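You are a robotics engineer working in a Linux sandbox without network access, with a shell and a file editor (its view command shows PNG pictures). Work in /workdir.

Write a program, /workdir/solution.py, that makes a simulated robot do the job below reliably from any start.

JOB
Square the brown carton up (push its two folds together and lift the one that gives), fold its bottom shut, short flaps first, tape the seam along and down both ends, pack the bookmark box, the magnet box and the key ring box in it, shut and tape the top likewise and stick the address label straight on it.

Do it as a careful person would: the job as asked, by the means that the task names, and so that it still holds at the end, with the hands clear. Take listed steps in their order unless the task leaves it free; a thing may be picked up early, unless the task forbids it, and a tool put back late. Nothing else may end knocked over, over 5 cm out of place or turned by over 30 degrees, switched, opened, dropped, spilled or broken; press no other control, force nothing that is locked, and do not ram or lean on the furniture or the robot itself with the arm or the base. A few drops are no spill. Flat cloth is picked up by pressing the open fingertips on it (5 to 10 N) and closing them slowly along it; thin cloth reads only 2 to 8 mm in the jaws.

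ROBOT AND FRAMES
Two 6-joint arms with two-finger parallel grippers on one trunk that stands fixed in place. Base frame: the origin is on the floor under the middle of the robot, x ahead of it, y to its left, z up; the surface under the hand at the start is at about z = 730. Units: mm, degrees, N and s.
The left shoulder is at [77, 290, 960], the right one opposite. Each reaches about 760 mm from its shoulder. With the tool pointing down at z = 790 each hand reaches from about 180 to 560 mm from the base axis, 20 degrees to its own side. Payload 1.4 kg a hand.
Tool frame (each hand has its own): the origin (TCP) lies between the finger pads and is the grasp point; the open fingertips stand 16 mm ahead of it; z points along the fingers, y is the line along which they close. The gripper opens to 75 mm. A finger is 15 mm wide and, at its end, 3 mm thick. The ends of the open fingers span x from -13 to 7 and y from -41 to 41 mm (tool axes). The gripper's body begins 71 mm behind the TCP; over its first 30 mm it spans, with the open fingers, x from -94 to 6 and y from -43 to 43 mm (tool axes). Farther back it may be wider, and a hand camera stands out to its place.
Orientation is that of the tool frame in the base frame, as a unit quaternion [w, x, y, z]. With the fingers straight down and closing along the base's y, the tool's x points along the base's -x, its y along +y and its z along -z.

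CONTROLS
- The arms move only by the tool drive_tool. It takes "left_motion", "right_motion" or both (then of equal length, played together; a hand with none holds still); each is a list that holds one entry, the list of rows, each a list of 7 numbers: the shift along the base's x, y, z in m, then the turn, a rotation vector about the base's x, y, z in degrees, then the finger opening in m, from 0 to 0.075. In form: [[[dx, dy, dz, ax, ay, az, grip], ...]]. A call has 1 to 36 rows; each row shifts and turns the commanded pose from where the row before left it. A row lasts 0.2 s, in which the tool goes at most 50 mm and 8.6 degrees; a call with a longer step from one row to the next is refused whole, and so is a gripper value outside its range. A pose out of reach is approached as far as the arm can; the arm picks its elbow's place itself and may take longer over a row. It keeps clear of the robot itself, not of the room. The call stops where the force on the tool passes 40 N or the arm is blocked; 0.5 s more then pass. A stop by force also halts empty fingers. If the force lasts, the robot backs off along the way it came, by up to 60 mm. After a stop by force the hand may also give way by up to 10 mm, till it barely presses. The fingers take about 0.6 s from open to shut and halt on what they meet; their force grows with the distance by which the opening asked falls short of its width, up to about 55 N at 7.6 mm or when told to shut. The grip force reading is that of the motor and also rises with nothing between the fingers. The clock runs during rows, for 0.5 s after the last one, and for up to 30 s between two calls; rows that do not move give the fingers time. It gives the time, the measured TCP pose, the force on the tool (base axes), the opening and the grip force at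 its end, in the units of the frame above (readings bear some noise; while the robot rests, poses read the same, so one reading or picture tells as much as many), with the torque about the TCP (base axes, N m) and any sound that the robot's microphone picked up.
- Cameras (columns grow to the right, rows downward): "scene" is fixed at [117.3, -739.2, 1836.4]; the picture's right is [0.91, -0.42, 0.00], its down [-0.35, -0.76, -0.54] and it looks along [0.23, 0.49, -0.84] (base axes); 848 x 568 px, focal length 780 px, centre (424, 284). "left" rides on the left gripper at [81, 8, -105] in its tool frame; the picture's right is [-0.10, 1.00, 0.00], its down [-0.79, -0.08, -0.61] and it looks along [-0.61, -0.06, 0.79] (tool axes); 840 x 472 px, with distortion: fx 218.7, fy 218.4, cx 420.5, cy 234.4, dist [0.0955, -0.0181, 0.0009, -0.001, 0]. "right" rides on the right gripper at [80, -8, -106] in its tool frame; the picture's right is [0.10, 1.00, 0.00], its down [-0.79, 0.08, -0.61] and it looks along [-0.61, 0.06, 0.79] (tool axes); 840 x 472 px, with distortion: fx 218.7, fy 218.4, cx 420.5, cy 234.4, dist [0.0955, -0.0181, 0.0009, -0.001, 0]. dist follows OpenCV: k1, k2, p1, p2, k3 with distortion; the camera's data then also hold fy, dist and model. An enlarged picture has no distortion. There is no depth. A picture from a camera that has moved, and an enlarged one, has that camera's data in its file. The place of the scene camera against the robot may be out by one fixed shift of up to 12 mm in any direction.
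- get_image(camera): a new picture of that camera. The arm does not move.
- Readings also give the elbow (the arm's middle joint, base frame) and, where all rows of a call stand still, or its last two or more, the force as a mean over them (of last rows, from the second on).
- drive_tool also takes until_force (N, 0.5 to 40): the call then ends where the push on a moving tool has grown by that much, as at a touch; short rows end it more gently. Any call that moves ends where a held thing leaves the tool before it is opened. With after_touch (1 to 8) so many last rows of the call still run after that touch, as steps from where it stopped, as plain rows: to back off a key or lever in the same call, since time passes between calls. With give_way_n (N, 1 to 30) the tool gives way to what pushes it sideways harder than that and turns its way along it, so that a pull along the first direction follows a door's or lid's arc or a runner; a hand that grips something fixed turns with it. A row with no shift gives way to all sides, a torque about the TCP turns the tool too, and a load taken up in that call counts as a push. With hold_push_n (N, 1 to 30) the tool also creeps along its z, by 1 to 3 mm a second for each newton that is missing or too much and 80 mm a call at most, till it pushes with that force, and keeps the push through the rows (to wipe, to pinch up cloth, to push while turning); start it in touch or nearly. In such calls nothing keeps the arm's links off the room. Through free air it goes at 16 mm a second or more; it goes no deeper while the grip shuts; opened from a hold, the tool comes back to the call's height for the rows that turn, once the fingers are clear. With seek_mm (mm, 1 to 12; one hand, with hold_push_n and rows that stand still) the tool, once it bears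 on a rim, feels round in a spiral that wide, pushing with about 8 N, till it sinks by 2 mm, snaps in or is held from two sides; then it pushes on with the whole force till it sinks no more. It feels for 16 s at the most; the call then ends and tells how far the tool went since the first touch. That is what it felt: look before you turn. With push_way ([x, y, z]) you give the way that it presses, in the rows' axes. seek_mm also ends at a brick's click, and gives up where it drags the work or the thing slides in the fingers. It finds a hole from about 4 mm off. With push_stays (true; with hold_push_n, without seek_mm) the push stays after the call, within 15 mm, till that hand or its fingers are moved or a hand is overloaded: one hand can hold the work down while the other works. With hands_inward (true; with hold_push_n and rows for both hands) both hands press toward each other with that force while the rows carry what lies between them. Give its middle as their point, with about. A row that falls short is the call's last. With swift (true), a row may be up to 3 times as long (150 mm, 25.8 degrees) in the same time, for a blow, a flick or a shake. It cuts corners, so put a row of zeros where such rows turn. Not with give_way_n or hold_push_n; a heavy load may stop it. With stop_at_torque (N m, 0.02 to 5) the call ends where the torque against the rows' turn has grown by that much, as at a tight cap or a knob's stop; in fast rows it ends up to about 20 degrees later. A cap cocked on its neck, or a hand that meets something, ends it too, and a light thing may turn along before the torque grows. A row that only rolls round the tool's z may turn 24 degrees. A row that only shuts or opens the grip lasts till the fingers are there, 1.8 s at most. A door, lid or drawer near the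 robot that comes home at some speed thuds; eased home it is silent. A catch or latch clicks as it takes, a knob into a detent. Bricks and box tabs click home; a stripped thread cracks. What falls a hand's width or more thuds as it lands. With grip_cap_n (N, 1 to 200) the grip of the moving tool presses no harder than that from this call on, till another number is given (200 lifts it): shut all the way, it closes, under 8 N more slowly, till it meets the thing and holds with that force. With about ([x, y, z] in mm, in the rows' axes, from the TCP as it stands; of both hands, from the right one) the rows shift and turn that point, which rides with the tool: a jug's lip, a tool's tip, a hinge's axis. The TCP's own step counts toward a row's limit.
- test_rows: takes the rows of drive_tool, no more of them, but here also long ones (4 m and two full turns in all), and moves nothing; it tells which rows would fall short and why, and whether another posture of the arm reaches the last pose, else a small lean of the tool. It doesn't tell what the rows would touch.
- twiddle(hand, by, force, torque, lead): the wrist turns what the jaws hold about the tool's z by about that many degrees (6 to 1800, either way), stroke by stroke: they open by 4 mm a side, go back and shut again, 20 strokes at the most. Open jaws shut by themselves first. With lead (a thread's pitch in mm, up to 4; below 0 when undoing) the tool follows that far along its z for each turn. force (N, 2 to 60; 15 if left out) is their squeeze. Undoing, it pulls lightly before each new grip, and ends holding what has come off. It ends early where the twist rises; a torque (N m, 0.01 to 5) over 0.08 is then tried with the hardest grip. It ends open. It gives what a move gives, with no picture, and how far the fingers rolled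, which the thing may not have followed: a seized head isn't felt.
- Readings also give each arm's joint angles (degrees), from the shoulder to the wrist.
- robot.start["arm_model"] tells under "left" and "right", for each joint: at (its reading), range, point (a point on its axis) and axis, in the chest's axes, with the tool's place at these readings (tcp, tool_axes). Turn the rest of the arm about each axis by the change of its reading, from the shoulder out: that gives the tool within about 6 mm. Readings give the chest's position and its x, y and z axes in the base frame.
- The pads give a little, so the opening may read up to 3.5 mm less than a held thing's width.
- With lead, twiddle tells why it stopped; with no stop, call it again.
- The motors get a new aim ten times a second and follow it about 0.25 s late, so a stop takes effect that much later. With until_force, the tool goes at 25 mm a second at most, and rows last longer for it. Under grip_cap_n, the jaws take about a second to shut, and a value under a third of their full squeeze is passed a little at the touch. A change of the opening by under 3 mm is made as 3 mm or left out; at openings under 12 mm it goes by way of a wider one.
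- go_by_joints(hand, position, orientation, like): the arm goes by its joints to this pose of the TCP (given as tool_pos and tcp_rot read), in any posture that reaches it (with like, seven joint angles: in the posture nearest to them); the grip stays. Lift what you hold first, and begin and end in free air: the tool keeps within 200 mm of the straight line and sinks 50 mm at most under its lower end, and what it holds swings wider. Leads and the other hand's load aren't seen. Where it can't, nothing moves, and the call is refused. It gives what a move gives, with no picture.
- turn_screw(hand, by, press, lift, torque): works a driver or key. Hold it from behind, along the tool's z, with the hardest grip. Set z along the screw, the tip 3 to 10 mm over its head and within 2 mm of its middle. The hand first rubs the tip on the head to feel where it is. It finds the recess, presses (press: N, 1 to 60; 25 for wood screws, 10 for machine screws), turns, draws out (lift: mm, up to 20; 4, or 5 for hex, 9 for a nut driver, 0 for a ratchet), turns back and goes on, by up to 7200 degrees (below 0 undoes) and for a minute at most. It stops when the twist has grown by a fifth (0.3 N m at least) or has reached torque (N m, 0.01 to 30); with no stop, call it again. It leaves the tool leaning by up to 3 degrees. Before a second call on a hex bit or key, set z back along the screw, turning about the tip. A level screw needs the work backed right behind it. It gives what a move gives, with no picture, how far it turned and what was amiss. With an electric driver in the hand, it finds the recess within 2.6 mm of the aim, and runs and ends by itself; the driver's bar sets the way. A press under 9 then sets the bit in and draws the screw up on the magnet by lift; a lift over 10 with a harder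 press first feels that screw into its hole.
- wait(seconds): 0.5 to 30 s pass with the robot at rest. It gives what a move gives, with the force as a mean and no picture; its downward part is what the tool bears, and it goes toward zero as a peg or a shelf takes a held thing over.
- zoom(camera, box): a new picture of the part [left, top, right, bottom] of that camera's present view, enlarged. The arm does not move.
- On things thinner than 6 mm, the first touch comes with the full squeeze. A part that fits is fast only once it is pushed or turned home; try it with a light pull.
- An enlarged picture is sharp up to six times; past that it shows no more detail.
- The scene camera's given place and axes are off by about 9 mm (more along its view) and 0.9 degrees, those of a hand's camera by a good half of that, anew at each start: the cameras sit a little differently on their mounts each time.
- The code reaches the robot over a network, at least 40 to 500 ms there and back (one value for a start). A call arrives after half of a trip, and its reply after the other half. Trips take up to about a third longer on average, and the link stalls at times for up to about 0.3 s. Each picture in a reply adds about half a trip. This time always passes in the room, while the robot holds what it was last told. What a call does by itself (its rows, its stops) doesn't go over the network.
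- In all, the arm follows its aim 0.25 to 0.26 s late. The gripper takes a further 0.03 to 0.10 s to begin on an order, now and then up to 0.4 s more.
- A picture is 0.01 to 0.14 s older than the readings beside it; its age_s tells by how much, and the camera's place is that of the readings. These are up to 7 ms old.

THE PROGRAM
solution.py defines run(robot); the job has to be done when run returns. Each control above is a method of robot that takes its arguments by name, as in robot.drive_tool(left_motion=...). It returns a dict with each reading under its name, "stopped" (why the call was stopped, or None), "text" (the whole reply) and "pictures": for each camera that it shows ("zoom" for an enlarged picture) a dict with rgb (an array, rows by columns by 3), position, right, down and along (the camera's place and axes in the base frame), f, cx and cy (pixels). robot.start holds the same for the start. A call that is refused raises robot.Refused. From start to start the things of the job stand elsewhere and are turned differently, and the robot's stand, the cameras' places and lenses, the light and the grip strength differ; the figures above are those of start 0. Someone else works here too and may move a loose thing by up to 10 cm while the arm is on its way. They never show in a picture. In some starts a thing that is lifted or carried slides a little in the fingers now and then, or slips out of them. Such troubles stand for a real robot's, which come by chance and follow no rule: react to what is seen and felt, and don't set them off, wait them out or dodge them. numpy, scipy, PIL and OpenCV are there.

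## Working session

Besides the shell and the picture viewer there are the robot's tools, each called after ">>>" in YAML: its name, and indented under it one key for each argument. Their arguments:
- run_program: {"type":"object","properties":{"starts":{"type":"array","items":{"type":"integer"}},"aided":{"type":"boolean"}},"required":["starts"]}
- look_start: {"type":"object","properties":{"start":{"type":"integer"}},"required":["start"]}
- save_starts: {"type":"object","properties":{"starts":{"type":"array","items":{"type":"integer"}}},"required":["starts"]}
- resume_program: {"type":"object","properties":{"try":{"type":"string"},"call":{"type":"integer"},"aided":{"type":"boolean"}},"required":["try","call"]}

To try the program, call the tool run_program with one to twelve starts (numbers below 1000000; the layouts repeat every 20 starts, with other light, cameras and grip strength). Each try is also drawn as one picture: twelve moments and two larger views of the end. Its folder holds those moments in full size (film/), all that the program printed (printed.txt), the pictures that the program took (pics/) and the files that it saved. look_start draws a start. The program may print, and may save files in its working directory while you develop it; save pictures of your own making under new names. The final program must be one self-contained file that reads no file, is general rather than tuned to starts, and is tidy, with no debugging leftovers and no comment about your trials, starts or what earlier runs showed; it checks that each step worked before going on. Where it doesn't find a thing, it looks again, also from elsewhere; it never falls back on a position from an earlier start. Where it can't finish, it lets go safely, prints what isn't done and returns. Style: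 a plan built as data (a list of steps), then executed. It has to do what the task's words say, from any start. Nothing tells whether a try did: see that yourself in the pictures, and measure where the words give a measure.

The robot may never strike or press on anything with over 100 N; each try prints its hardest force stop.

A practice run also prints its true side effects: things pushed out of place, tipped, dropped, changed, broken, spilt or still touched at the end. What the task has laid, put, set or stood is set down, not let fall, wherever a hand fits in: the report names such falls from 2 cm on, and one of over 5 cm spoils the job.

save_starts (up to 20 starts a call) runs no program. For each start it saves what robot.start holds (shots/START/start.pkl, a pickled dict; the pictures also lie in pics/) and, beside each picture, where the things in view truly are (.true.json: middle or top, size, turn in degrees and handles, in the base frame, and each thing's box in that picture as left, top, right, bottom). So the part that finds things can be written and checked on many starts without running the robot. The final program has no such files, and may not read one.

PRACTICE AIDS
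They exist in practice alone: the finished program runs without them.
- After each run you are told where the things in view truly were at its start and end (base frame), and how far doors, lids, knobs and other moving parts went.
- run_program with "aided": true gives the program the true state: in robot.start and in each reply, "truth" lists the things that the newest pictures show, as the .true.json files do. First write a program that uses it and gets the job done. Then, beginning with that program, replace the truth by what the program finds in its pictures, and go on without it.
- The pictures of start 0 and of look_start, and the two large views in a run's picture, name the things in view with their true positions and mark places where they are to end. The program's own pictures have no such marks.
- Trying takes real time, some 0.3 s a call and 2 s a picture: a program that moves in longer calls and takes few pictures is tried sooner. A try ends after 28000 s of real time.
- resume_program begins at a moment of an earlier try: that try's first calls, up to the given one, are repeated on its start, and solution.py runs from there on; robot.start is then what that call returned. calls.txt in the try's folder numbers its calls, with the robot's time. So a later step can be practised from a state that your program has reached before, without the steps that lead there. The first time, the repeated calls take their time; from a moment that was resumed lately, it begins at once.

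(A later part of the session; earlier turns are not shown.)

```bash
cd /workdir; for r in 006 007 008 009 010; do echo == $r; cut -c1-170 runs/${r}_start10/log.txt | grep -v ">> touch" | head -42; done
```

```text
== 006
#3 over t=6 L[400.7  18.7 763.6] F[-0.2  0.7  0.7] g60 R[ 403.4 -410.2  763.4] F[-1.   0.7  0.7] g0 in[355.0, -120.0, 813.0] y-90 w2 b:0,-0,0,0 t:0,-0,?,0
#4 touch t=8 L[399.5  18.  748.2] F[0.5 1.1 2.8] g60 in[355.0, -120.0, 813.0] y-90 w2 b:0,-0,0,0 t:0,-0,?,0
#6 touch t=11 R[ 403.5 -410.6  747.2] F[ 1.4 -1.7  3.9] g0 in[355.0, -120.0, 813.0] y-90 w2 b:0,-0,0,0 t:0,-0,?,0
#8 left in t=13 L[399.7  -1.2 749.6] F[-0.5  1.5  1.1] g60 in[355.0, -120.0, 813.0] y-90 w2 b:0,-0,0,0 t:0,-0,0,0
  >> right in 9 stopped in row 19 (right hand): the force on the tool changed by as much as was asked; the commanded pose now lies on the row's line, as far along as the 
#9 right in t=18 R[ 402.6 -386.4  747.2] F[-1.6 -0.1  0.4] g0 in[355.0, -117.0, 813.0] y-90 w2 b:0,-0,0,0 t:0,-0,0,0
#10 th5 t=19 R[ 402.4 -385.7  758.6] F[-0.2 -1.  -1.3] g0 in[355.0, -115.0, 816.0] y-90 w2 b:0,-0,0,0 t:0,-0,0,0
#11 th10 t=20 R[ 402.6 -384.3  771.9] F[-0.9 -0.4 -1. ] g0 in[355.0, -112.0, 820.0] y-90 w2 b:0,-0,0,0 t:0,-0,0,0
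#12 th15 t=21 R[ 402.9 -382.6  785.7] F[ 0.2 -2.8 -0.2] g0 in[356.0, -109.0, 824.0] y-90 w2 b:0,-0,0,0 t:0,-0,0,0
#14 th25 t=23 R[ 403.5 -378.3  810.9] F[-0.2 -3.9 -0.3] g0 in[356.0, -102.0, 830.0] y-90 w2 b:0,-0,0,0 t:0,-0,0,0
#15 th40 t=25 R[ 407.2 -366.   845.1] F[-0.5 -9.3  0.8] g0 in[358.0, -90.0, 839.0] y-89 w2 b:0,-0,0,0 t:0,-0,0,0
#16 th60 t=28 R[ 409.5 -343.   883.5] F[  1.8 -16.2   5.6] g0 in[359.0, -70.0, 848.0] y-89 w2 b:0,-0,0,0 t:0,-0,0,0
#18 th80 t=31 R[ 408.  -314.8  917.8] F[  0.6 -22.   11.1] g0 in[358.0, -47.0, 854.0] y-89 w2 b:0,-0,0,0 t:0,-0,0,0
  >> th95 19 stops so far: 1 | stopped in row 7 (right hand): the arm was blocked (hand on something outside); the commanded pose is now the measured one
#19 th95 t=33 R[ 402.6 -306.4  944.3] F[-1.7 -0.9 -0.6] g0 in[356.0, -95.0, 814.0] y-90 w2 b:0,0,-0,0 t:0,-0,-0,0
  >> th110 20 stops so far: 1
#20 th110 t=39 R[ 402.7 -161.2  891.7] F[-2.2 -0.6  0.8] g0 in[356.0, -95.0, 813.0] y-90 w2 b:0,0,0,0 t:0,-0,0,0
  >> release 22 stops so far: 1
#22 release t=42 R[ 403.7 -279.3  919.7] F[2.1 0.2 0.3] g0 in[356.0, -95.0, 813.0] y-90 w2 b:0,0,0,0 t:0,-0,0,0
#24 w t=46 L[401.2  26.6 750.4] F[0.5 1.1 1.1] g60 R[ 403.7 -279.3  919.7] F[ 1.4  1.3 -0.4] g0 in[356.0, -95.0, 813.0] y-90 w2 b:0,0,0,0 t:0,-0,0,0
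#25 w t=56 L[401.2  26.6 750.4] F[ 1.  -0.2  0.9] g60 R[ 403.7 -279.3  919.7] F[0.1 0.1 0.3] g0 in[356.0, -95.0, 813.0] y-90 w2 b:0,0,0,0 t:0,-0,0,0
== 007
CFG 10 10 1 1 [ 400. -120.  732.]
  >> None 5 stopped in row 6 (left hand): the force on the tool changed by as much as was asked; the commanded pose now lies on the row's line, as far along as the tool g
  >> None 7 stopped in row 7 (right hand): the force on the tool changed by as much as was asked; the commanded pose now lies on the row's line, as far along as the tool 
{'left': np.float64(749.0), 'right': np.float64(747.6)}
#9 s t=14 L[403.2  -9.6 749.7] F[-1.3  0.4  0.4] g0 R[ 402.5 -392.1  747.2] F[ 0.7  0.3 -1. ] g0 in[355.0, -120.0, 813.0] y-90 w2 b:0,-0,0,0 t:0,-0,0,0
#10 s t=15 L[402.6 -12.2 749.8] F[-0.1  4.3  4.6] g0 R[ 402.3 -388.4  746.9] F[ 1.7 -3.1  1.3] g0 in[356.0, -120.0, 813.0] y-90 w2 b:0,-0,0,0 t:0,-0,0,0
#11 s t=16 L[401.2 -12.5 748.1] F[-1.9  6.4  2.1] g0 R[ 403.6 -386.3  746.9] F[ 0.7 -6.5 -2. ] g0 in[356.0, -120.0, 814.0] y-90 w2 b:0,-0,0,0 t:0,-0,0,0
#12 s t=18 L[400.6 -13.1 747.7] F[0.6 8.8 6.8] g0 R[ 405.4 -385.5  747.4] F[-2.2 -7.5  0.5] g0 in[356.0, -120.0, 814.0] y-89 w2 b:0,-0,0,0 t:0,-0,0,0
#13 s t=19 L[400.  -13.9 747.7] F[2.8 8.7 8.7] g0 R[ 406.7 -384.9  746.3] F[-1.3 -9.1 -0.4] g0 in[357.0, -120.0, 813.0] y-89 w2 b:0,-0,0,0 t:0,-0,0,0
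#14 s t=20 L[399.8 -14.7 747.4] F[ 2.3 12.   9.8] g0 R[ 407.5 -383.9  746.4] F[ -1.4 -12.5   2.5] g0 in[357.0, -120.0, 813.0] y-89 w2 b:0,-0,0,0 t:0,-0,0,0
#15 s t=22 L[399.3 -15.3 747.5] F[ 3.4 12.8 11.9] g0 R[ 408.6 -383.   746.2] F[ -1.8 -15.2   2.5] g0 in[357.0, -120.0, 813.0] y-89 w2 b:0,-0,0,0 t:0,-0,0,0
[array([-2.3, -0.2,  0.1]), array([ 2.4,  0.2, -1. ])] 2.0
#16 s t=23 L[399.4 -15.  747. ] F[ 4.  14.1 13.8] g0 R[ 409.3 -383.5  749. ] F[ -0.3 -12.8  -1. ] g0 in[357.0, -120.0, 814.0] y-89 w2 b:0,-0,0,0 t:0,-0,0,0
2.1
#17 s t=24 L[399.5 -14.6 747.2] F[ 4.2 13.5 12. ] g0 R[ 409.6 -382.9  760.5] F[ -0.8 -13.4   0.3] g0 in[357.0, -117.0, 817.0] y-88 w2 b:0,-0,0,0 t:0,-0,0,0
2.1
#18 s t=25 L[399.7 -14.5 747.3] F[ 0.4 14.   7.7] g0 R[ 409.7 -383.3  754.7] F[  0.2 -13.    1. ] g0 in[357.0, -119.0, 816.0] y-88 w2 b:0,-0,0,0 t:0,-0,0,0
CFG 22 22 1 1 [ 402. -119.  732.]
  >> None 22 stopped in row 6 (left hand): the force on the tool changed by as much as was asked; the commanded pose now lies on the row's line, as far along as the tool 
  >> None 24 stopped in row 6 (right hand): the force on the tool changed by as much as was asked; the commanded pose now lies on the row's line, as far along as the tool
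{'left': np.float64(747.7), 'right': np.float64(750.2)}
#26 s t=36 L[405.9  -7.1 748.9] F[-0.5  0.3  0.1] g0 R[ 403.3 -393.8  749. ] F[ 0.1  1.  -0.2] g0 in[357.0, -120.0, 814.0] y-88 w2 b:0,-0,0,0 t:0,-0,-0,0
#27 s t=37 L[405.2 -10.4 748.2] F[-2.1  2.7  2.8] g0 R[ 404.1 -390.1  749. ] F[ 1.2 -4.   1.4] g0 in[357.0, -122.0, 813.0] y-88 w2 b:0,-0,0,0 t:0,-0,0,0
#28 s t=39 L[404.5 -11.7 748.1] F[-0.9  6.6  7.4] g0 R[ 405.9 -389.3  748.8] F[-0.8 -5.1  1.9] g0 in[358.0, -123.0, 813.0] y-88 w2 b:0,-0,0,0 t:0,-0,0,0
#29 s t=40 L[403.8 -12.8 747.6] F[ 3.9  9.7 15.1] g0 R[ 406.4 -388.5  748.7] F[-2.  -7.5  2.2] g0 in[358.0, -123.0, 813.0] y-88 w2 b:0,-0,0,0 t:0,-0,0,0
#30 s t=41 L[403.  -14.2 747.1] F[ 0.7 16.6 17.3] g0 R[ 406.5 -387.6  748.4] F[ -0.8 -11.8   6.9] g0 in[358.0, -123.0, 813.0] y-88 w2 b:0,-0,0,0 t:0,-0,0,0
#31 s t=42 L[402.5 -14.9 746.7] F[ 2.5 17.6 21.1] g0 R[ 406.8 -386.5  748.1] F[ -2.3 -14.7   8.1] g0 in[358.0, -123.0, 813.0] y-88 w2 b:0,-0,0,0 t:0,-0,0,0
#32 s t=44 L[401.5 -15.6 744.6] F[ 4.8 21.  24. ] g0 R[ 407.  -385.9  747.1] F[ -1.8 -17.3   8.9] g0 in[359.0, -123.0, 814.0] y-88 w2 b:0,-0,0,0 t:0,-0,0,0
[array([-2.3, -0.2, -0.1]), array([ 2.7,  0.4, -1. ])] 2.0
#33 s t=45 L[401.5 -15.2 744.7] F[ 5.1 22.  24.4] g0 R[ 409.7 -386.7  748.1] F[ -2.  -13.5   0.4] g0 in[360.0, -124.0, 814.0] y-88 w2 b:0,0,0,0 t:0,-0,0,0
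2.0
#34 s t=46 L[401.9 -15.  745. ] F[ 3.  22.4 21.5] g0 R[ 412.2 -386.8  760.1] F[  0.1 -13.3  -0.7] g0 in[360.0, -122.0, 817.0] y-87 w2 b:0,0,0,0 t:0,-0,0,0
2.0
#35 s t=47 L[402.2 -15.  745.4] F[ 2.5 21.3 18.1] g0 R[ 412.2 -386.6  755.2] F[ -0.3 -13.6   0.6] g0 in[361.0, -123.0, 816.0] y-87 w2 b:0,0,0,0 t:0,-0,0,0
CFG 45 45 0.5 4 [ 405. -122.  732.]
  >> None 39 stopped in row 6 (left hand): the force on the tool changed by as much as was asked; the commanded pose now lies on the row's line, as far along as the tool 
  >> None 41 stopped in row 3 (right hand): the force on the tool changed by as much as was asked; the commanded pose now lies on the row's line, as far along as the tool
{'left': np.float64(743.7), 'right': np.float64(771.1)}
#43 s t=58 L[407.2  -3.6 745.1] F[-1.1  0.5 -0.8] g0 R[ 409.2 -390.7  768.9] F[ 1.6 -0.8 -1. ] g0 in[361.0, -124.0, 813.0] y-87 w2 b:0,0,0,0 t:0,-0,0,0
#44 s t=59 L[406.  -11.1 744.2] F[-1.   1.1  0.5] g0 R[ 408.3 -383.9  770.4] F[ 2.1 -1.  -0.7] g0 in[360.0, -130.0, 813.0] y-87 w2 b:0,0,0,0 t:0,-0,0,0
#45 s t=60 L[406.8 -19.7 744.1] F[0.  0.8 1.2] g0 R[ 408.2 -376.4  770.5] F[ 2.4 -2.2 -0.5] g0 in[361.0, -138.0, 813.0] y-88 w2 b:0,0,0,0 t:0,-0,0,0
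#46 s t=62 L[406.6 -28.5 744.5] F[-0.9  0.2  1.2] g0 R[ 407.8 -367.6  770.3] F[ 2.  -1.2 -1.2] g0 in[361.0, -146.0, 813.0] y-88 w2 b:0,0,0,0 t:0,-0,0,0
== 008
CFG 28 22 1.5 8 [ 400. -120.  732.]
  >> None 5 stopped in row 6 (left hand): the force on the tool changed by as much as was asked; the commanded pose now lies on the row's line, as far along as the tool g
  >> None 7 stopped in row 6 (right hand): the force on the tool changed by as much as was asked; the commanded pose now lies on the row's line, as far along as the tool 
{'left': np.float64(747.6), 'right': np.float64(756.9)}
#9 s t=13 L[403.5  -4.5 748.1] F[-1.7  0.7  0.7] g0 R[ 397.9 -395.   756.4] F[ 1.2 -2.4 -0.9] g0 in[355.0, -120.0, 813.0] y-90 w2 b:0,-0,0,0 t:0,-0,0,0
#11 s t=16 L[402.  -11.5 746.9] F[ 0.2 10.9  9.5] g0 R[ 402.1 -388.2  754.5] F[-0.8 -6.6  0. ] g0 in[356.0, -122.0, 813.0] y-89 w2 b:0,-0,0,0 t:0,-0,0,0
#14 s t=20 L[400.1 -17.  746.8] F[ 3.4 27.1 24.4] g0 R[ 405.  -385.3  750.9] F[ -0.3 -18.5  11.8] g0 in[357.0, -123.0, 813.0] y-89 w2 b:0,-0,0,0 t:0,-0,0,0
  >> None 15 stops so far: 1, the hardest at 42 N | stopped in row 4 (left hand): the force on the tool passed its limit at 42 N (the readings are from after the stop); t
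  >> None 16 stops so far: 1, the hardest at 42 N
  >> s 17 stops so far: 1, the hardest at 42 N
#17 s t=25 L[397.3 -11.8 745.8] F[ 1.6 17.6 15. ] g0 R[ 405.2 -386.4  750.3] F[ 0.2 -7.5 -0.2] g0 in[357.0, -121.0, 814.0] y-89 w2 b:0,-0,0,0 t:0,-0,0,0
[array([-3. , -1. , -0.6]), array([ 2.9,  0.8, -0.7])] 2.0
  >> s 18 stops so far: 1, the hardest at 42 N
#18 s t=26 L[398.3 -10.9 745.7] F[-0.7 18.  12.5] g0 R[ 401.2 -386.4  757.7] F[ 0.  -8.5 -0.6] g0 in[356.0, -119.0, 816.0] y-89 w2 b:0,-0,0,0 t:0,-0,0,0
2.0
  >> s 19 stops so far: 1, the hardest at 42 N
#19 s t=27 L[398.7 -10.5 746.1] F[-0.7 15.9 11.2] g0 R[ 400.  -386.3  771.2] F[-0.5 -8.4 -0.7] g0 in[355.0, -116.0, 820.0] y-90 w2 b:0,-0,0,0 t:0,-0,0,0
2.0
  >> s 20 stops so far: 1, the hardest at 42 N
#20 s t=28 L[401.3 -12.2 746.9] F[ 0.5 13.   4.4] g0 R[ 401.6 -387.8  763.7] F[ -0.2 -11.    0.5] g0 in[357.0, -119.0, 817.0] y-90 w2 b:0,-0,0,0 t:0,-0,0,0
  >> None 21 stops so far: 1, the hardest at 42 N
  >> None 22 stops so far: 1, the hardest at 42 N
CFG 28 22 1.5 6 [ 403. -124.  732.]
  >> None 23 stops so far: 1, the hardest at 42 N
  >> None 24 stops so far: 1, the hardest at 42 N | stopped in row 6 (left hand): the force on the tool changed by as much as was asked; the commanded pose now lies on th
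  >> None 25 stops so far: 1, the hardest at 42 N
  >> None 26 stops so far: 1, the hardest at 42 N | stopped in row 6 (right hand): the force on the tool changed by as much as was asked; the commanded pose now lies on t
  >> None 27 stops so far: 1, the hardest at 42 N
{'left': np.float64(747.3), 'right': np.float64(755.5)}
  >> s 28 stops so far: 1, the hardest at 42 N
#28 s t=39 L[406.3 -15.3 747.7] F[-0.8  4.   5. ] g0 R[ 402.2 -395.9  754.8] F[ 1.6 -1.3 -0.4] g0 in[358.0, -126.0, 813.0] y-90 w2 b:0,-0,0,0 t:0,-0,0,0
  >> None 29 stops so far: 1, the hardest at 42 N
  >> s 30 stops so far: 1, the hardest at 42 N
#30 s t=42 L[404.7 -19.3 747.4] F[ 2.2 14.4 14.8] g0 R[ 404.9 -393.7  752.5] F[  0.2 -11.7   5.9] g0 in[358.0, -127.0, 813.0] y-90 w2 b:0,-0,0,0 t:0,-0,0,0
  >> None 31 stops so far: 1, the hardest at 42 N
  >> None 32 stops so far: 1, the hardest at 42 N
  >> s 33 stops so far: 2, the hardest at 43 N | stopped in row 3 (left hand): the force on the tool passed its limit at 43 N (the readings are from after the stop); the 
#33 s t=46 L[401.3 -13.4 746.2] F[0.4 4.  4.6] g0 R[ 405.7 -397.9  750.1] F[-0.4  0.7  0.2] g0 in[358.0, -128.0, 813.0] y-90 w2 b:0,-0,0,0 t:0,-0,0,0
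  >> None 34 stops so far: 2, the hardest at 43 N
  >> None 35 stops so far: 2, the hardest at 43 N
  >> s 36 stops so far: 2, the hardest at 43 N
#36 s t=50 L[400.  -19.6 744.9] F[ 2.1 25.1 22.2] g0 R[ 408.1 -391.   749.6] F[ -0.7 -12.6   0.4] g0 in[359.0, -127.0, 814.0] y-89 w2 b:0,-0,0,0 t:0,-0,0,0
== 009
  >> None 3 stopped in row 7 (right hand): the force on the tool changed by as much as was asked; the commanded pose now lies on the row's line, as far along as the tool 
#4 p t=6 R[ 400.1 -198.8  757.5] F[-1.1 -1.  13.1] g0 in[355.0, -120.0, 813.0] y-90 w2 b:0,-0,0,0 t:0,?,0,0
#5 p t=8 R[ 401.3 -199.6  758.1] F[-3.  -0.3 13.3] g0 in[355.0, -120.0, 813.0] y-90 w2 b:0,-0,0,0 t:0,?,0,0
#6 p t=9 R[ 398.9 -198.   757. ] F[ 2.4 -1.3 15.8] g0 in[355.0, -120.0, 813.0] y-90 w2 b:0,-0,0,0 t:0,?,0,0
#7 p t=11 R[ 399.4 -195.9  757.6] F[ 0.2 -3.1 13.2] g0 in[355.0, -120.0, 813.0] y-90 w2 b:0,-0,0,0 t:0,?,0,0
#8 p t=12 R[ 400.6 -201.1  757.3] F[ 0.5  2.8 14.1] g0 in[355.0, -120.0, 813.0] y-90 w2 b:0,-0,0,0 t:0,?,0,0
#9 p t=14 R[ 399.7 -198.2  757.2] F[-0.5 -1.  13.8] g0 in[355.0, -120.0, 813.0] y-90 w2 b:0,-0,0,0 t:0,?,0,0
#10 p t=15 R[ 399.9 -198.6  757.2] F[ 2.3 -0.3 15.4] g0 in[355.0, -120.0, 813.0] y-90 w2 b:0,-0,0,0 t:0,?,0,0
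#11 p t=16 R[ 400.2 -198.1  757.7] F[ 0.8  0.6 15.9] g0 in[355.0, -120.0, 813.0] y-90 w2 b:0,-0,0,0 t:0,?,0,0
#12 p t=18 R[ 401.3 -199.   758.5] F[ 0.3 -0.5 14.6] g0 in[355.0, -120.0, 813.0] y-90 w2 b:0,-0,0,0 t:0,-0,0,0
#13 p t=19 R[ 398.7 -198.1  756.4] F[-0.2  0.1 13. ] g0 in[355.0, -120.0, 813.0] y-90 w2 b:0,-0,0,0 t:0,-0,0,0
#14 p t=21 R[ 399.9 -197.9  757.7] F[-0.5  0.5 13.9] g0 in[355.0, -120.0, 813.0] y-90 w2 b:0,-0,0,0 t:0,-0,0,0
#15 p t=22 R[ 400.2 -199.8  757.5] F[ 2.2  0.5 14.5] g0 in[355.0, -120.0, 813.0] y-90 w2 b:0,-0,0,0 t:0,-0,0,0
  >> None 17 stopped in row 8 (right hand): the force on the tool changed by as much as was asked; the commanded pose now lies on the row's line, as far along as the tool
#18 p t=27 R[ 399.1 -200.5  750.2] F[-6.  -6.9 23.1] g0 in[355.0, -120.0, 813.0] y-90 w2 b:0,-0,0,0 t:0,-0,0,0
#19 p t=28 R[ 400.  -200.8  750.7] F[-7.8 -6.1 23. ] g0 in[356.0, -120.0, 813.0] y-90 w2 b:0,-0,0,0 t:0,-0,0,0
#20 p t=30 R[ 399.  -200.3  750.3] F[-1.8 -3.7 13.6] g0 in[356.0, -120.0, 813.0] y-90 w2 b:0,-0,0,0 t:0,-0,0,0
#21 p t=31 R[ 404.5 -190.   750.2] F[-3.  -4.4 14.5] g0 in[362.0, -110.0, 813.0] y-90 w2 b:0,-0,0,0 t:0,-0,0,0
#22 p t=33 R[ 407.2 -205.6  750.6] F[0.5 1.1 3.4] g0 in[363.0, -122.0, 813.0] y-90 w2 b:0,-0,0,0 t:0,-0,0,0
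#23 p t=34 R[ 406.2 -202.   750.2] F[-4.1 -5.6 17. ] g0 in[363.0, -122.0, 813.0] y-90 w2 b:0,-0,0,0 t:0,-0,0,0
#24 p t=36 R[ 406.4 -202.5  750. ] F[-1.8 -3.7 14.2] g0 in[363.0, -121.0, 813.0] y-90 w2 b:0,-0,0,0 t:0,-0,0,0
#25 p t=37 R[ 405.8 -201.4  750.4] F[-3.2 -4.9 14.9] g0 in[363.0, -121.0, 813.0] y-90 w2 b:0,-0,0,0 t:0,-0,0,0
#26 p t=38 R[ 406.9 -201.5  751.7] F[-2.5 -5.3 16.8] g0 in[363.0, -121.0, 813.0] y-90 w2 b:0,-0,0,0 t:0,-0,0,0
#27 p t=40 R[ 405.5 -201.6  749.2] F[-2.1 -3.6  7.8] g0 in[363.0, -121.0, 813.0] y-90 w2 b:0,-0,0,0 t:0,-0,0,0
#28 p t=41 R[ 406.7 -201.1  750.5] F[-3.  -3.5 15.2] g0 in[364.0, -121.0, 813.0] y-90 w2 b:0,-0,0,0 t:0,-0,0,0
#29 p t=43 R[ 406.2 -201.3  749.9] F[-2.6 -3.6 12.8] g0 in[364.0, -121.0, 813.0] y-90 w2 b:0,-0,0,0 t:0,-0,0,0
== 010
CFG 28 22 2 8 [ 400. -120.  732.]
  >> None 5 stopped in row 6 (left hand): the force on the tool changed by as much as was asked; the commanded pose now lies on the row's line, as far along as the tool g
  >> None 7 stopped in row 6 (right hand): the force on the tool changed by as much as was asked; the commanded pose now lies on the row's line, as far along as the tool 
#9 F0 t=14 L[403.7   0.5 747.8] F[-1.3  0.5  0.4] g0 R[ 397.5 -398.9  755.4] F[ 1.  -1.  -0.2] g0 in[355.0, -120.0, 813.0] y-90 w2 b:0,-0,0,0 t:0,-0,0,0
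     [array([0.5, 0.2, 0.2]), array([ 0.3, -0.3, -0.3])] 2.0
#10 F8 t=16 L[404.2 -14.8 755.9] F[-1.   0.4  0. ] g0 R[ 398.8 -379.1  761.2] F[-1.6 -0.7  1.1] g0 in[356.0, -110.0, 814.0] y-90 w2 b:0,-0,0,0 t:0,-0,0,0
     [array([ 3.3, -0.3, -0.1]), array([-3.8, -1. ,  1.3])] 2.0
#11 F16 t=18 L[404.8 -33.  765.7] F[ 0.1  0.  -0.4] g0 R[ 397.  -358.2  768.4] F[ 0.8 -0.9  0.1] g0 in[356.0, -109.0, 813.0] y-91 w2 b:0,-0,0,0 t:0,-0,0,0
     [array([ 7.5, -0.5, -0. ]), array([-8.9, -2.4,  3.7])] 2.0
#12 F24 t=21 L[404.1 -49.9 775.9] F[ 0.5 -0.3  0.1] g0 R[ 393.9 -337.7  775.4] F[ 0.8  0.  -0.7] g0 in[356.0, -109.0, 813.0] y-91 w2 b:0,-0,0,0 t:0,-0,0,0
     [array([11.5, -1.2, -0.1]), array([-13.6,  -4. ,   6.1])] 2.0
#13 F30 t=22 L[403.5 -62.2 785.4] F[ 1.3  0.4 -0.6] g0 R[ 393.8 -323.9  781.7] F[-0.6  0.5 -0.2] g0 in[356.0, -109.0, 813.0] y-91 w2 b:0,-0,0,0 t:0,-0,0,0
     [array([14.3, -1.6,  0.2]), array([-17.1,  -4.9,   7.7])] 2.0
#14 F30 t=24 L[403.5 -62.2 785.4] F[ 1.2  0.3 -0.5] g0 R[ 393.2 -323.5  787.9] F[ 0.6  0.  -0.8] g0 in[356.0, -109.0, 813.0] y-91 w2 b:0,-0,0,0 t:0,-0,0,0
     [array([14.3, -1.6,  0.2]), array([-17.1,  -5.2,   7.8])] 2.0
#15 F30 t=26 L[403.5 -62.2 785.4] F[ 1.2 -0.3 -0.2] g0 R[ 394.1 -323.6  800.6] F[-0.1  0.1  0.4] g0 in[356.0, -109.0, 813.0] y-91 w2 b:0,-0,0,0 t:0,-0,0,0
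     [array([14.3, -1.6,  0.2]), array([-17.1,  -5. ,   7.7])] 2.0
#16 F5 t=31 L[403.  -12.6 753.2] F[-0.8  1.2  0.3] g0 R[ 398.4 -382.2  761. ] F[0.3 0.1 0.7] g0 in[356.0, -109.0, 813.0] y-91 w2 b:0,-0,0,0 t:0,-0,0,0
     [array([ 3.3, -0.6, -0.4]), array([-3.2, -0.8,  1.5])] 2.0
CFG 12 12 2 4 [ 401. -108.  732.]
  >> None 20 stopped in row 6 (left hand): the force on the tool changed by as much as was asked; the commanded pose now lies on the row's line, as far along as the tool 
  >> None 22 stopped in row 6 (right hand): the force on the tool changed by as much as was asked; the commanded pose now lies on the row's line, as far along as the tool
#24 F0 t=41 L[405.4   7.9 749. ] F[-0.9  1.3  1. ] g0 R[ 399.  -383.9  750.2] F[ 0.9 -0.5 -0.1] g0 in[356.0, -107.0, 813.0] y-90 w2 b:0,-0,0,0 t:0,-0,0,0
     [array([0.5, 0. , 0.1]), array([-0.4, -0.2, -0.5])] 2.0
#25 F8 t=44 L[403.1   0.4 751.1] F[-0.7  6.1  1.7] g0 R[ 400.2 -374.7  750.3] F[ 1.  -4.4  1.3] g0 in[356.0, -108.0, 814.0] y-90 w2 b:0,-0,0,0 t:0,-0,0,0
     [array([ 1. , -0.4, -0.5]), array([-1.4,  0.2,  0.7])] 2.0
#26 F16 t=46 L[400.   -1.1 752.6] F[ 0.5 10.1  0.1] g0 R[ 402.6 -372.1  750. ] F[ -0.5 -10.6  -0.1] g0 in[355.0, -108.0, 815.0] y-89 w2 b:0,-0,0,0 t:0,0,0,0
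     [array([ 0.6, -1.1, -1. ]), array([-1.3,  0.4,  0.5])] 2.0
#27 F24 t=48 L[397.7  -2.7 754.3] F[-0.1 17.3  0.5] g0 R[ 406.2 -369.7  749. ] F[ -1.2 -16.4  -0.8] g0 in[354.0, -109.0, 815.0] y-88 w2 b:0,-0,0,0 t:0,0,0,0
     [array([ 0.3, -1.8, -1.7]), array([-1.2,  1.1,  0.7])] 2.0
#28 F30 t=50 L[394.1  -3.3 755.8] F[-0.7 24.5 -0.2] g0 R[ 407.5 -366.7  747.8] F[ -0.5 -23.6  -1.4] g0 in[352.0, -108.0, 815.0] y-87 w2 b:0,-0,0,0 t:0,0,0,0
     [array([-0.5, -2.7, -2. ]), array([-1.2,  1.6,  0.9])] 2.0
#29 F30 t=52 L[394.   -3.3 755.8] F[-1.5 24.1  0.2] g0 R[ 409.3 -366.9  755. ] F[  0.3 -23.5  -1. ] g0 in[352.0, -107.0, 817.0] y-87 w2 b:0,-0,0,0 t:0,0,0,0
     [array([-0.6, -2.7, -2. ]), array([-1.1,  1.9,  0.9])] 2.0
#30 F30 t=54 L[393.6  -3.7 755.8] F[-1.9 22.6  0.2] g0 R[ 411.4 -367.1  766.3] F[  0.8 -22.5   0.1] g0 in[352.0, -106.0, 820.0] y-87 w2 b:0,-0,0,0 t:0,0,0,0
     [array([-0.6, -2.7, -1.9]), array([-1.1,  2.1,  0.9])] 2.0
#31 F5 t=58 L[403.5   1.6 750.1] F[-1.4  2.2 -0.3] g0 R[ 401.  -375.7  751.7] F[-1.6 -0.5  0. ] g0 in[356.0, -107.0, 814.0] y-90 w2 b:0,-0,0,0 t:0,0,0,0
     [array([ 1.1, -0.4, -0.5]), array([-1. , -0.3,  0.8])] 2.1
CFG 28 -3 2 3 [ 400. -107.  732.]
  >> None 35 stopped in row 6 (left hand): the force on the tool changed by as much as was asked; the commanded pose now lies on the row's line, as far along as the tool 
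  >> None 37 stopped in row 7 (right hand): the force on the tool changed by as much as was asked; the commanded pose now lies on the row's line, as far along as the tool
#39 F0 t=69 L[403.4  12.6 747.8] F[ 0.2  0.2 -0.1] g0 R[ 399.  -378.   746.8] F[ 0.7 -0.8 -1.3] g0 in[356.0, -107.0, 813.0] y-90 w2 b:0,-0,0,0 t:0,0,0,0
```

```bash
cd /workdir/dev; python3 top.py 1 3 4 5 6 9 18 10 2>&1 | tail -3; cat top.py; cat dry3.py
```

```text
"""top views of states"""
from off import *
print=builtins.print
S=0.5
def px(p): return tuple(np.round([(400-p[1])*S,(820-p[0])*S]).astype(int).tolist())
def top(things,title='',extra=(),bulks=()):
    im=np.full((int(760*S),int(1200*S),3),255,'u1')
    for x in range(100,820,100): cv2.line(im,px((x,400)),px((x,-800)),(235,235,235)); cv2.putText(im,str(x),px((x,400)),0,.3,(0,0,0))
    for y in range(-700,400,100): cv2.line(im,px((820,y)),px((60,y)),(235,235,235)); cv2.putText(im,str(y),px((70,y)),0,.3,(0,0,0))
    cv2.line(im,px((161,420)),px((161,-420)),(0,0,0))
    for k,t in list(things.items())+[('x',e) for e in extra]:
        col={'table':(120,120,120),CARTON:(170,90,0),FEEDER:(0,0,0),GUN:(0,150,150),'leaflet':(0,0,255),'x':(255,0,0)}.get(k,(0,160,0))
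        for a,b in t.edges(): cv2.line(im,px(t.at(*a)),px(t.at(*b)),col,1,cv2.LINE_AA)
        if k in (FEEDER,'table'):
            b=t.blocks()[k=='table']; P=[b.centre+b.rotation@(b.half*(i,j,1)) for i,j in((1,1),(1,-1),(-1,-1),(-1,1))]; cv2.polylines(im,[np.array([px(p) for p in P])],True,col)
    for B in bulks:
        for b in B: cv2.circle(im,px(b),max(1,int(b[3]*S)),(200,0,200))
    cv2.putText(im,title,(30,14),0,.5,(0,0,0)); im[-1]=im[:,-1]=0; return im
if __name__=='__main__':
    from dry3 import surveyed
    save(tile([top((surveyed(int(a)) if a.isdigit() else obj(*a.split(':')) if ':' in a else undump(open(f'/tmp/off/{a}.pkl','rb').read())).things,a) for a in sys.argv[1:]],3))
"""dry3.py FIRST LAST LAYOUTS... : plans steps on a mock from the surveyed state"""
import sys; sys.path.insert(0,'/workdir/dev')
from off import *
import time,traceback,io
mod.DRY=True; mod.print=print=builtins.print
class Mock:
    class Refused(Exception): pass
    def __init__(s,job): s.job=job; s.rows=0; s.calls=0; s.n=0; s.pics=0; s.truth={}
    def drive_tool(s,**k):
        rig=s.job.rig; r={**rig[LEFT].reading,**rig[RIGHT].reading,'stopped':None,'text':''}; s.calls+=1
        for h in HANDS:
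            if h+'_motion' not in k: continue
            rows=k[h+'_motion'][0]; p,R=rig[h].sent; s.rows+=len(rows); assert 0<len(rows)<=36
            if k.get('until_force') in (4,5,6): rows=rows[:max(1,len(rows)//2)]; r['stopped']="as much as was asked; on the row's line"
            for w in rows:
                assert norm(w[:3])<.0501 and norm(w[3:6])<8.61 and 0<=w[6]<=.075,w
                p=p+np.array(w[:3])*1000; R=spin(w[3:6])@R; r[h+'_finger_gap']=w[6]*1000
            if r[h+'_finger_gap']==0:
                f=sys._getframe(); r[h+'_finger_gap']=rig[h].gap() if rig[h].cargo is not None else 3
                while f:
                    if f.f_code.co_name=='pick_box': r[h+'_finger_gap']=BOXES[f.f_locals['name']][0][1]-2
                    if f.f_code.co_name=='pick_gun': r[h+'_finger_gap']=22
                    f=f.f_back
            q,m=inverse(h,p,R); x,y,z,w=Rotation.from_matrix(R).as_quat()
            r.update({h+'_tool_pos':p,h+'_tcp_rot':[w,x,y,z],h+'_joint angles':np.insert(q,2,0)})
        return r
    def wait(s,**k): return {**s.job.rig[LEFT].reading,**s.job.rig[RIGHT].reading,'stopped':None,'text':''}
class NoView:
    def __init__(s,rig,hand): rig.robot.pics+=1
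mod.View=NoView; mod.locate=lambda t,*a,**k: Fit(t,1,1000); mod.refine=mod.locate; Job.accept=mod._accept; Job.sight_load=mod._sight; Rig.settle=lambda *a:None
def _roll(job,stops):
    for stop in stops: job.rig.move({RIGHT: roller_aim(job.rig[RIGHT].cargo, job.carton, stop)}, speed=8, turn=4)
mod.bare=lambda *a:0; mod.roll=_roll; mod.climb=lambda job:_roll(job,[Stop(-125,15,2,RIGHT_END,3.5)])
_choose=mod.choose; CH=[]
def choose(options,score,what,enough=25,least=2):
    t=time.process_time(); o,m=best(options,score,enough)
    if not what.startswith('look') or m<least: CH.append(f'{"".join(w[0] for w in what.split())}:{m:.0f}'+(f'@{o.centre[0]:.0f},{o.centre[1]:.0f},{o.yaw:.0f}' if isinstance(o,Thing) else f'={o}' if isinstance(o,(int,float)) else '')+(f'({time.process_time()-t:.0f}s)' if time.process_time()-t>4 else ''))
    if m<least: raise Trouble('no room to '+what)
    return o
mod.choose=choose
def surveyed(n):
    f=sorted(g for g in glob.glob('/workdir/runs/*/state01_*.pkl') if int(g.split('start')[1].split('/')[0])%20==n and int(g.split('/')[3][:3])>=72)
    if f: return undump(open(f[-1],'rb').read())
    job=obj('072_start6','state01'); T=true_things(n); th=job.things
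    if os.path.exists(f'/tmp/off/things{n}.pkl'):
        L=undump(open(f'/tmp/off/things{n}.pkl','rb').read())
        for t in L:
            name={Feeder:FEEDER,Carton:CARTON,Gun:GUN,Table:'table',Leaflet:'leaflet'}.get(type(t)) or next(k for k in BOXES if BOXES[k][0]==tuple(t.size))
            th[name]=t
        return job
if __name__=='__main__':
  first,last=int(sys.argv[1]),int(sys.argv[2])
  for n in map(int,sys.argv[3:] or range(20)):
    job=surveyed(n) if first==1 else undump(open(f'/tmp/off/dry{n}_{first}.pkl','rb').read()) if os.path.exists(f'/tmp/off/dry{n}_{first}.pkl') else None
    if job is None: continue
    m=job.rig.robot=Mock(upgrade(job)); CH.clear(); t=time.process_time(); res='ok'
    for k in range(first,last+1):
        if os.path.exists(f'/tmp/off/dry{n}_{k+1}.pkl'): os.remove(f'/tmp/off/dry{n}_{k+1}.pkl')
    for k in range(first,last+1):
        try: PLAN[k].action(job,*PLAN[k].arguments)
        except Exception as e:
            res=f'FAIL {k} {e!r:.90} '+' '.join(f'{f.name}:{f.lineno}' for f in traceback.extract_tb(e.__traceback__)[1:][-4:]); job.rig.robot=None; dump(job,f'/tmp/off/fail{n}.pkl'); break
        job.rig.robot=None; dump(job,f'/tmp/off/dry{n}_{k+1}.pkl'); job.rig.robot=m
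    print(n,res,f'{m.calls}c {m.pics}p {time.process_time()-t:.0f}s',*(CH if os.environ.get('V') or res!='ok' else []),flush=True)
```

View /workdir/w/a.png

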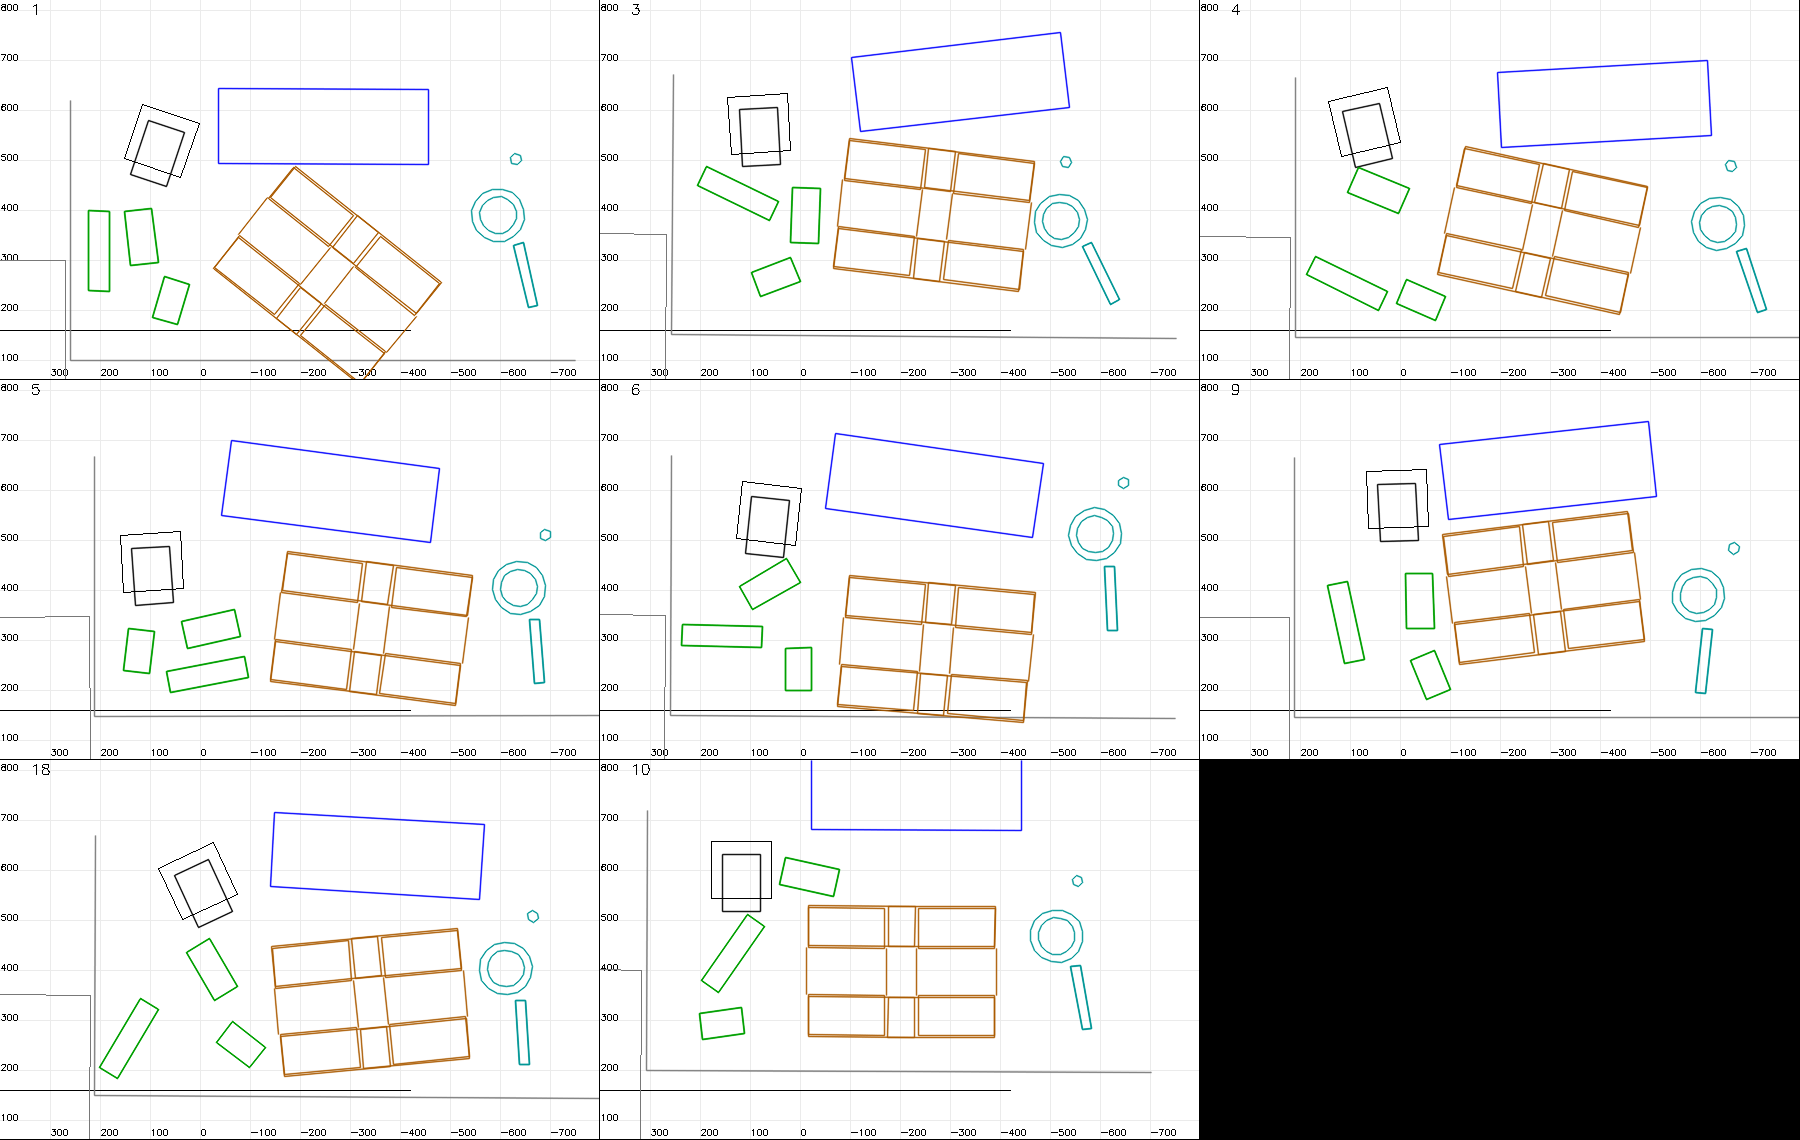

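```bash
cd /workdir; sed -n '/^class Table/,/^class Carton/p' fin/d_things.py; cd dev; python3 -c "
from off import *
import json
T=true_things(1)
for k,v in T.items(): builtins.print(k,json.dumps(v)[:300])
" | grep -iv "flap\|wall"; python3 pr.py 090 091 092
```

```text
class Table(Thing):
    """Its origin is the near left corner of its top, beside which a higher desk ends. What is farther off gets a wide berth."""
    spacing = 30
    width = 1010

    def parts(self):
        return [spanning((0, -self.width, -40), (900, 0, 0)), spanning((-500, 10, -100), (200, 700, 30)),
                spanning((-500, 230, -100), (900, 900, 130)),
                spanning((-300, -self.width - 600, -100), (900, -self.width - 90, 130))]

    def screens(self):
        return []

    def edges(self):
        return [(vec(0, 0, 0), vec(520, 0, 0)), (vec(0, 0, 0), vec(0, -self.width, 0))]

    def desk(self):
        return self.blocks()[1]

    def level(self, point):
        """The height of the top under a point."""
        x, y, _ = (point - self.centre) @ self.rotation
        return TABLE_Z + 30 * (x < 200 and y > 10)

    def overhang(self, points):
        """How far the outermost of the points lies beyond the near edge or a side edge."""
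        local = (np.asarray(points) - self.centre) @ self.rotation
        return max(-local[:, 0].min(), local[:, 1].max(), -self.width - local[:, 1].min())


@dataclass(frozen=True)
class Plate(Thing):
    """The front of the plate on which the arms stand."""
    spacing = 20

    def edges(self):
        return [(vec(PLATE_FRONT, -380, z), vec(PLATE_FRONT, 380, z)) for z in PLATE_Z]


@dataclass(frozen=True)
class Leaflet(Thing):
    """Its origin is the middle of its lower edge."""
    spacing = 25

    def parts(self):
        return [block(ry(30) @ (5, 0, 153), ry(30), (5, 212, 155)), block(ry(30) @ (50, 0, 60), ry(30), (50, 212, 62)),
                spanning((0, -210, -20), (195, 210, 1)), spanning((60, -210, 0), (195, 210, 90))]

    def edges(self):
        return [(ry(30) @ (0, *a), ry(30) @ (0, *b)) for a, b in loop((210, 3), (210, 303), (-210, 303), (-210, 3))]


@dataclass(frozen=True)
class Label(Thing):
    def edges(self):
        return rectangle(0, 0, *LABEL_HALF, 0)


@dataclass(frozen=True)
class Feeder(Label):
    """The label feeder. Its origin is the middle of the label, which sticks out toward -x."""

    def parts(self):
        return [spanning((-30, -60, -75), (84, 60, -3)), spanning((-57, -38, -3), (-30, 38, 0))]


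@dataclass(frozen=True)
class Box(Thing):
    size: tuple = ()
    weight = 0.7

    @property
    def floor(self):
        return self.centre[2] - self.size[2] / 2

    def laid(self, table, spot, yaw):
        return Box(at_height(spot, table.level(spot) + self.size[2] / 2), rz(yaw), self.size)

    def parts(self):
        return [block((0, 0, 0), np.eye(3), vec(*self.size) / 2)]

    def edges(self):
        length, width, height = vec(*self.size) / 2
        return cuboid(0, 0, length, width, -height, height)


@dataclass(frozen=True)
class Gun(Thing):
    """The tape gun as it lies on its side, with x toward its nose."""
    spacing, weight, balance = 9, 4.6, (20, -10, 0)

    @cached_property
    def bulk(self):
        return np.column_stack([GUN_BALLS[:, :3] @ self.rotation.T + self.centre, GUN_BALLS[:, 3]])

    def parts(self):
        roll = [block(GUN_HUB, rz(turn), (52, 22, 29)) for turn in (0, 45, 90, 135)]
        return roll + [block((-88.5, -17, 0), np.eye(3), (64.5, 11, 19)), block((118, -36, 0), rz(-35), (44, 16, 29))]

    def screens(self):
        return self.blocks()[4:5]

    def edges(self):
        return (circle(*GUN_HUB[:2], 37, 25) + circle(*GUN_HUB[:2], 53, 24)
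                + cuboid(-88.5, -17, 64, 10, -17, 17) + circle(*GUN_ROLLER[:2], 11.5, 25, 6))


LABEL_HALF = (57, 38)
GUN_HUB, GUN_ROLLER = vec(41, 9.5, 0), vec(142, -51, 0)
GUN_BALLS = np.array([[*(GUN_HUB + 27 * rz(turn)[:, 0] + z * UP), 28] for turn in range(0, 360, 60) for z in (-6, 6)]
                     + [[x, y, z, 15] for x, y in ((142, -51), (125, -32), (105, -20)) for z in (-15, 15)]
                     + [[x, -17, 0, 18] for x in range(-135, -10, 25)])

FLAP = 80
FLAT_SHEAR = 3.0
SIDES = ("far", "left", "near", "right")


@dataclass(frozen=True)
class Carton(Thing):
brown carton {"name": "brown carton", "centre": [322.0, -190.0, 732.0], "size": [220.0, 101.0, 4.0], "yaw": -129.0, "tilt": 0, "foot_top_z": [730.0, 733.0], "box": [236, 122, 351, 219]}
bookmark box {"name": "bookmark box", "centre": [321.0, 203.0, 742.0], "size": [160.0, 42.0, 24.0], "yaw": 0.0, "tilt": 0, "foot_top_z": [730.0, 754.0], "box": [492, 86, 548, 201]}
brown carton inside {"name": "brown carton inside", "top": [287.0, -162.0, 813.0], "size": [208.0, 148.0], "yaw": -129.0}
magnet box {"name": "magnet box", "centre": [349.0, 119.0, 746.0], "size": [110.0, 55.0, 32.0], "yaw": -173.0, "tilt": 0, "foot_top_z": [730.0, 762.0], "box": [437, 135, 479, 210]}
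key ring box {"name": "key ring box", "centre": [222.0, 60.0, 744.0], "size": [85.0, 52.0, 28.0], "yaw": 163.0, "tilt": 0, "foot_top_z": [730.0, 758.0], "box": [390, 35, 444, 130]}
address label {"name": "address label", "centre": [515.0, 87.0, 805.0], "size": [76.0, 114.0, 0.0], "yaw": -108.0, "tilt": 0, "foot_top_z": [804.0, 806.0], "box": [420, 244, 473, 287]}
090_start0 295,-117,731 -> 319,-113,733 push 6 w 2 33/42 13/16 9/11
090_start11 319,-106,732 -> 340,-107,734 push 5 w 2 2/1 33/44 13/15 9/11
090_start13 276,-117,731 -> 298,-115,734 push 4 w 2 35/44 13/16 10/11
090_start14 289,-128,732 -> 312,-127,734 push 6 w 2 2/1 33/44 14/17 9/11
090_start16 278,-118,733 -> 302,-115,736 push 6 w 2 2/1 33/42 13/16 9/10
090_start8 290,-110,732 -> 314,-109,733 push 7 w 2 34/42 13/15 9/10
090_start9 252,-155,730 -> 277,-153,734 push 5 w 2 33/44 13/16 9/10
091_start15 320,-122,732 -> 343,-123,734 push 4 w 2 4/3 36/46 15/18 11/12
091_start17 304,-120,731 -> 326,-120,733 push 4 w 2 3/2 36/44 14/18 10/12
091_start18 245,-146,731 -> 269,-142,734 push 7 w 2 2/77 2/56 2/38 2/37
091_start19 395,-59,731 -> 421,-73,741 push 8 w 2 2/1 2/88 2/1 2/1
091_start19 412,-61,731 -> 435,-70,733 push 7 w 2 2/1 36/44 14/17 10/12
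091_start3 263,-167,733 -> 285,-164,734 push 6 w 2 32/44 13/16 9/10
091_start4 261,-96,731 -> 282,-101,734 push 4 w 2 2/1 2/0
091_start4 284,-58,732 -> 305,-61,734 push 5 w 2 4/3 11/48 2/0 2/1
091_start4 270,-74,731 -> 292,-78,733 push 3 w 2 2/1 3/10 2/0
091_start4 273,-73,731 -> 295,-76,733 push 4 w 2 4/3 3/58 2/0
091_start4 271,-82,731 -> 295,-85,734 push 6 w 2 4/3 8/9 3/64 2/34 2/0
091_start4 273,-72,731 -> 296,-73,733 push 6 w 2 4/3 9/51 3/14 2/0
091_start4 270,-74,731 -> 293,-76,733 push 4 w 2 4/3 3/58 2/15 2/0
091_start4 284,-57,732 -> 304,-62,734 push 4 w 2 4/3 32/43 14/17 9/10 9/10
091_start5 245,-163,732 -> 268,-167,734 push 6 w 2 2/76 2/53 2/19 2/0
092_start18 233,-148,730 -> 255,-146,732 push 5 w 2 2/0 2/0
092_start18 236,-149,730 -> 258,-147,733 push 6 w 2 2/0
092_start18 242,-146,730 -> 264,-143,732 push 2 w 2 2/1 2/0
092_start18 239,-140,730 -> 262,-138,733 push 6 w 2 2/0 2/1 2/1
092_start18 239,-145,730 -> 262,-142,732 push 3 w 2 2/1
092_start18 242,-142,731 -> 266,-141,733 push 6 w 2 2/1
092_start18 237,-141,730 -> 261,-139,734 push 6 w 2 2/1
092_start18 242,-142,730 -> 265,-138,732 push 6 w 2 3/3 2/0
092_start18 237,-153,730 -> 260,-148,733 push 5 w 2 2/1
092_start18 238,-141,731 -> 261,-137,733 push 6 w 2 2/1
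092_start18 234,-144,730 -> 257,-141,732 push 5 w 2 2/1 2/0
092_start18 236,-145,730 -> 258,-141,732 push 5 w 2 2/36
092_start19 395,-56,732 -> 416,-67,734 push 4 w 2 32/48 13/16 9/11
092_start29 238,-148,731 -> 261,-143,733 push 7 w 2 2/1
092_start29 237,-135,731 -> 257,-131,732 push 4 w 2 2/0
092_start29 246,-133,731 -> 268,-125,733 push 5 w 2 2/64 4/31 4/30
092_start4 234,-64,730 -> 257,-63,733 push 4 w 2 2/37
092_start5 239,-167,730 -> 261,-169,732 push 3 w 2 2/0
092_start5 242,-163,730 -> 266,-167,732 push 7 w 2 2/0 2/0
092_start5 236,-165,730 -> 258,-170,732 push 3 w 2 2/1
092_start5 248,-166,731 -> 270,-169,733 push 6 w 2 2/1
092_start5 244,-163,731 -> 268,-167,732 push 7 w 2 2/1
092_start5 242,-165,731 -> 265,-167,732 push 6 w 2 2/0
092_start5 239,-168,731 -> 262,-172,733 push 7 w 2 2/1
092_start5 245,-161,730 -> 268,-165,732 push 4 w 2 2/0 2/1 2/0 2/1
092_start5 240,-162,730 -> 262,-165,732 push 5 w 2 2/0 2/1
092_start5 245,-162,730 -> 268,-167,733 push 6 w 2 2/0
```

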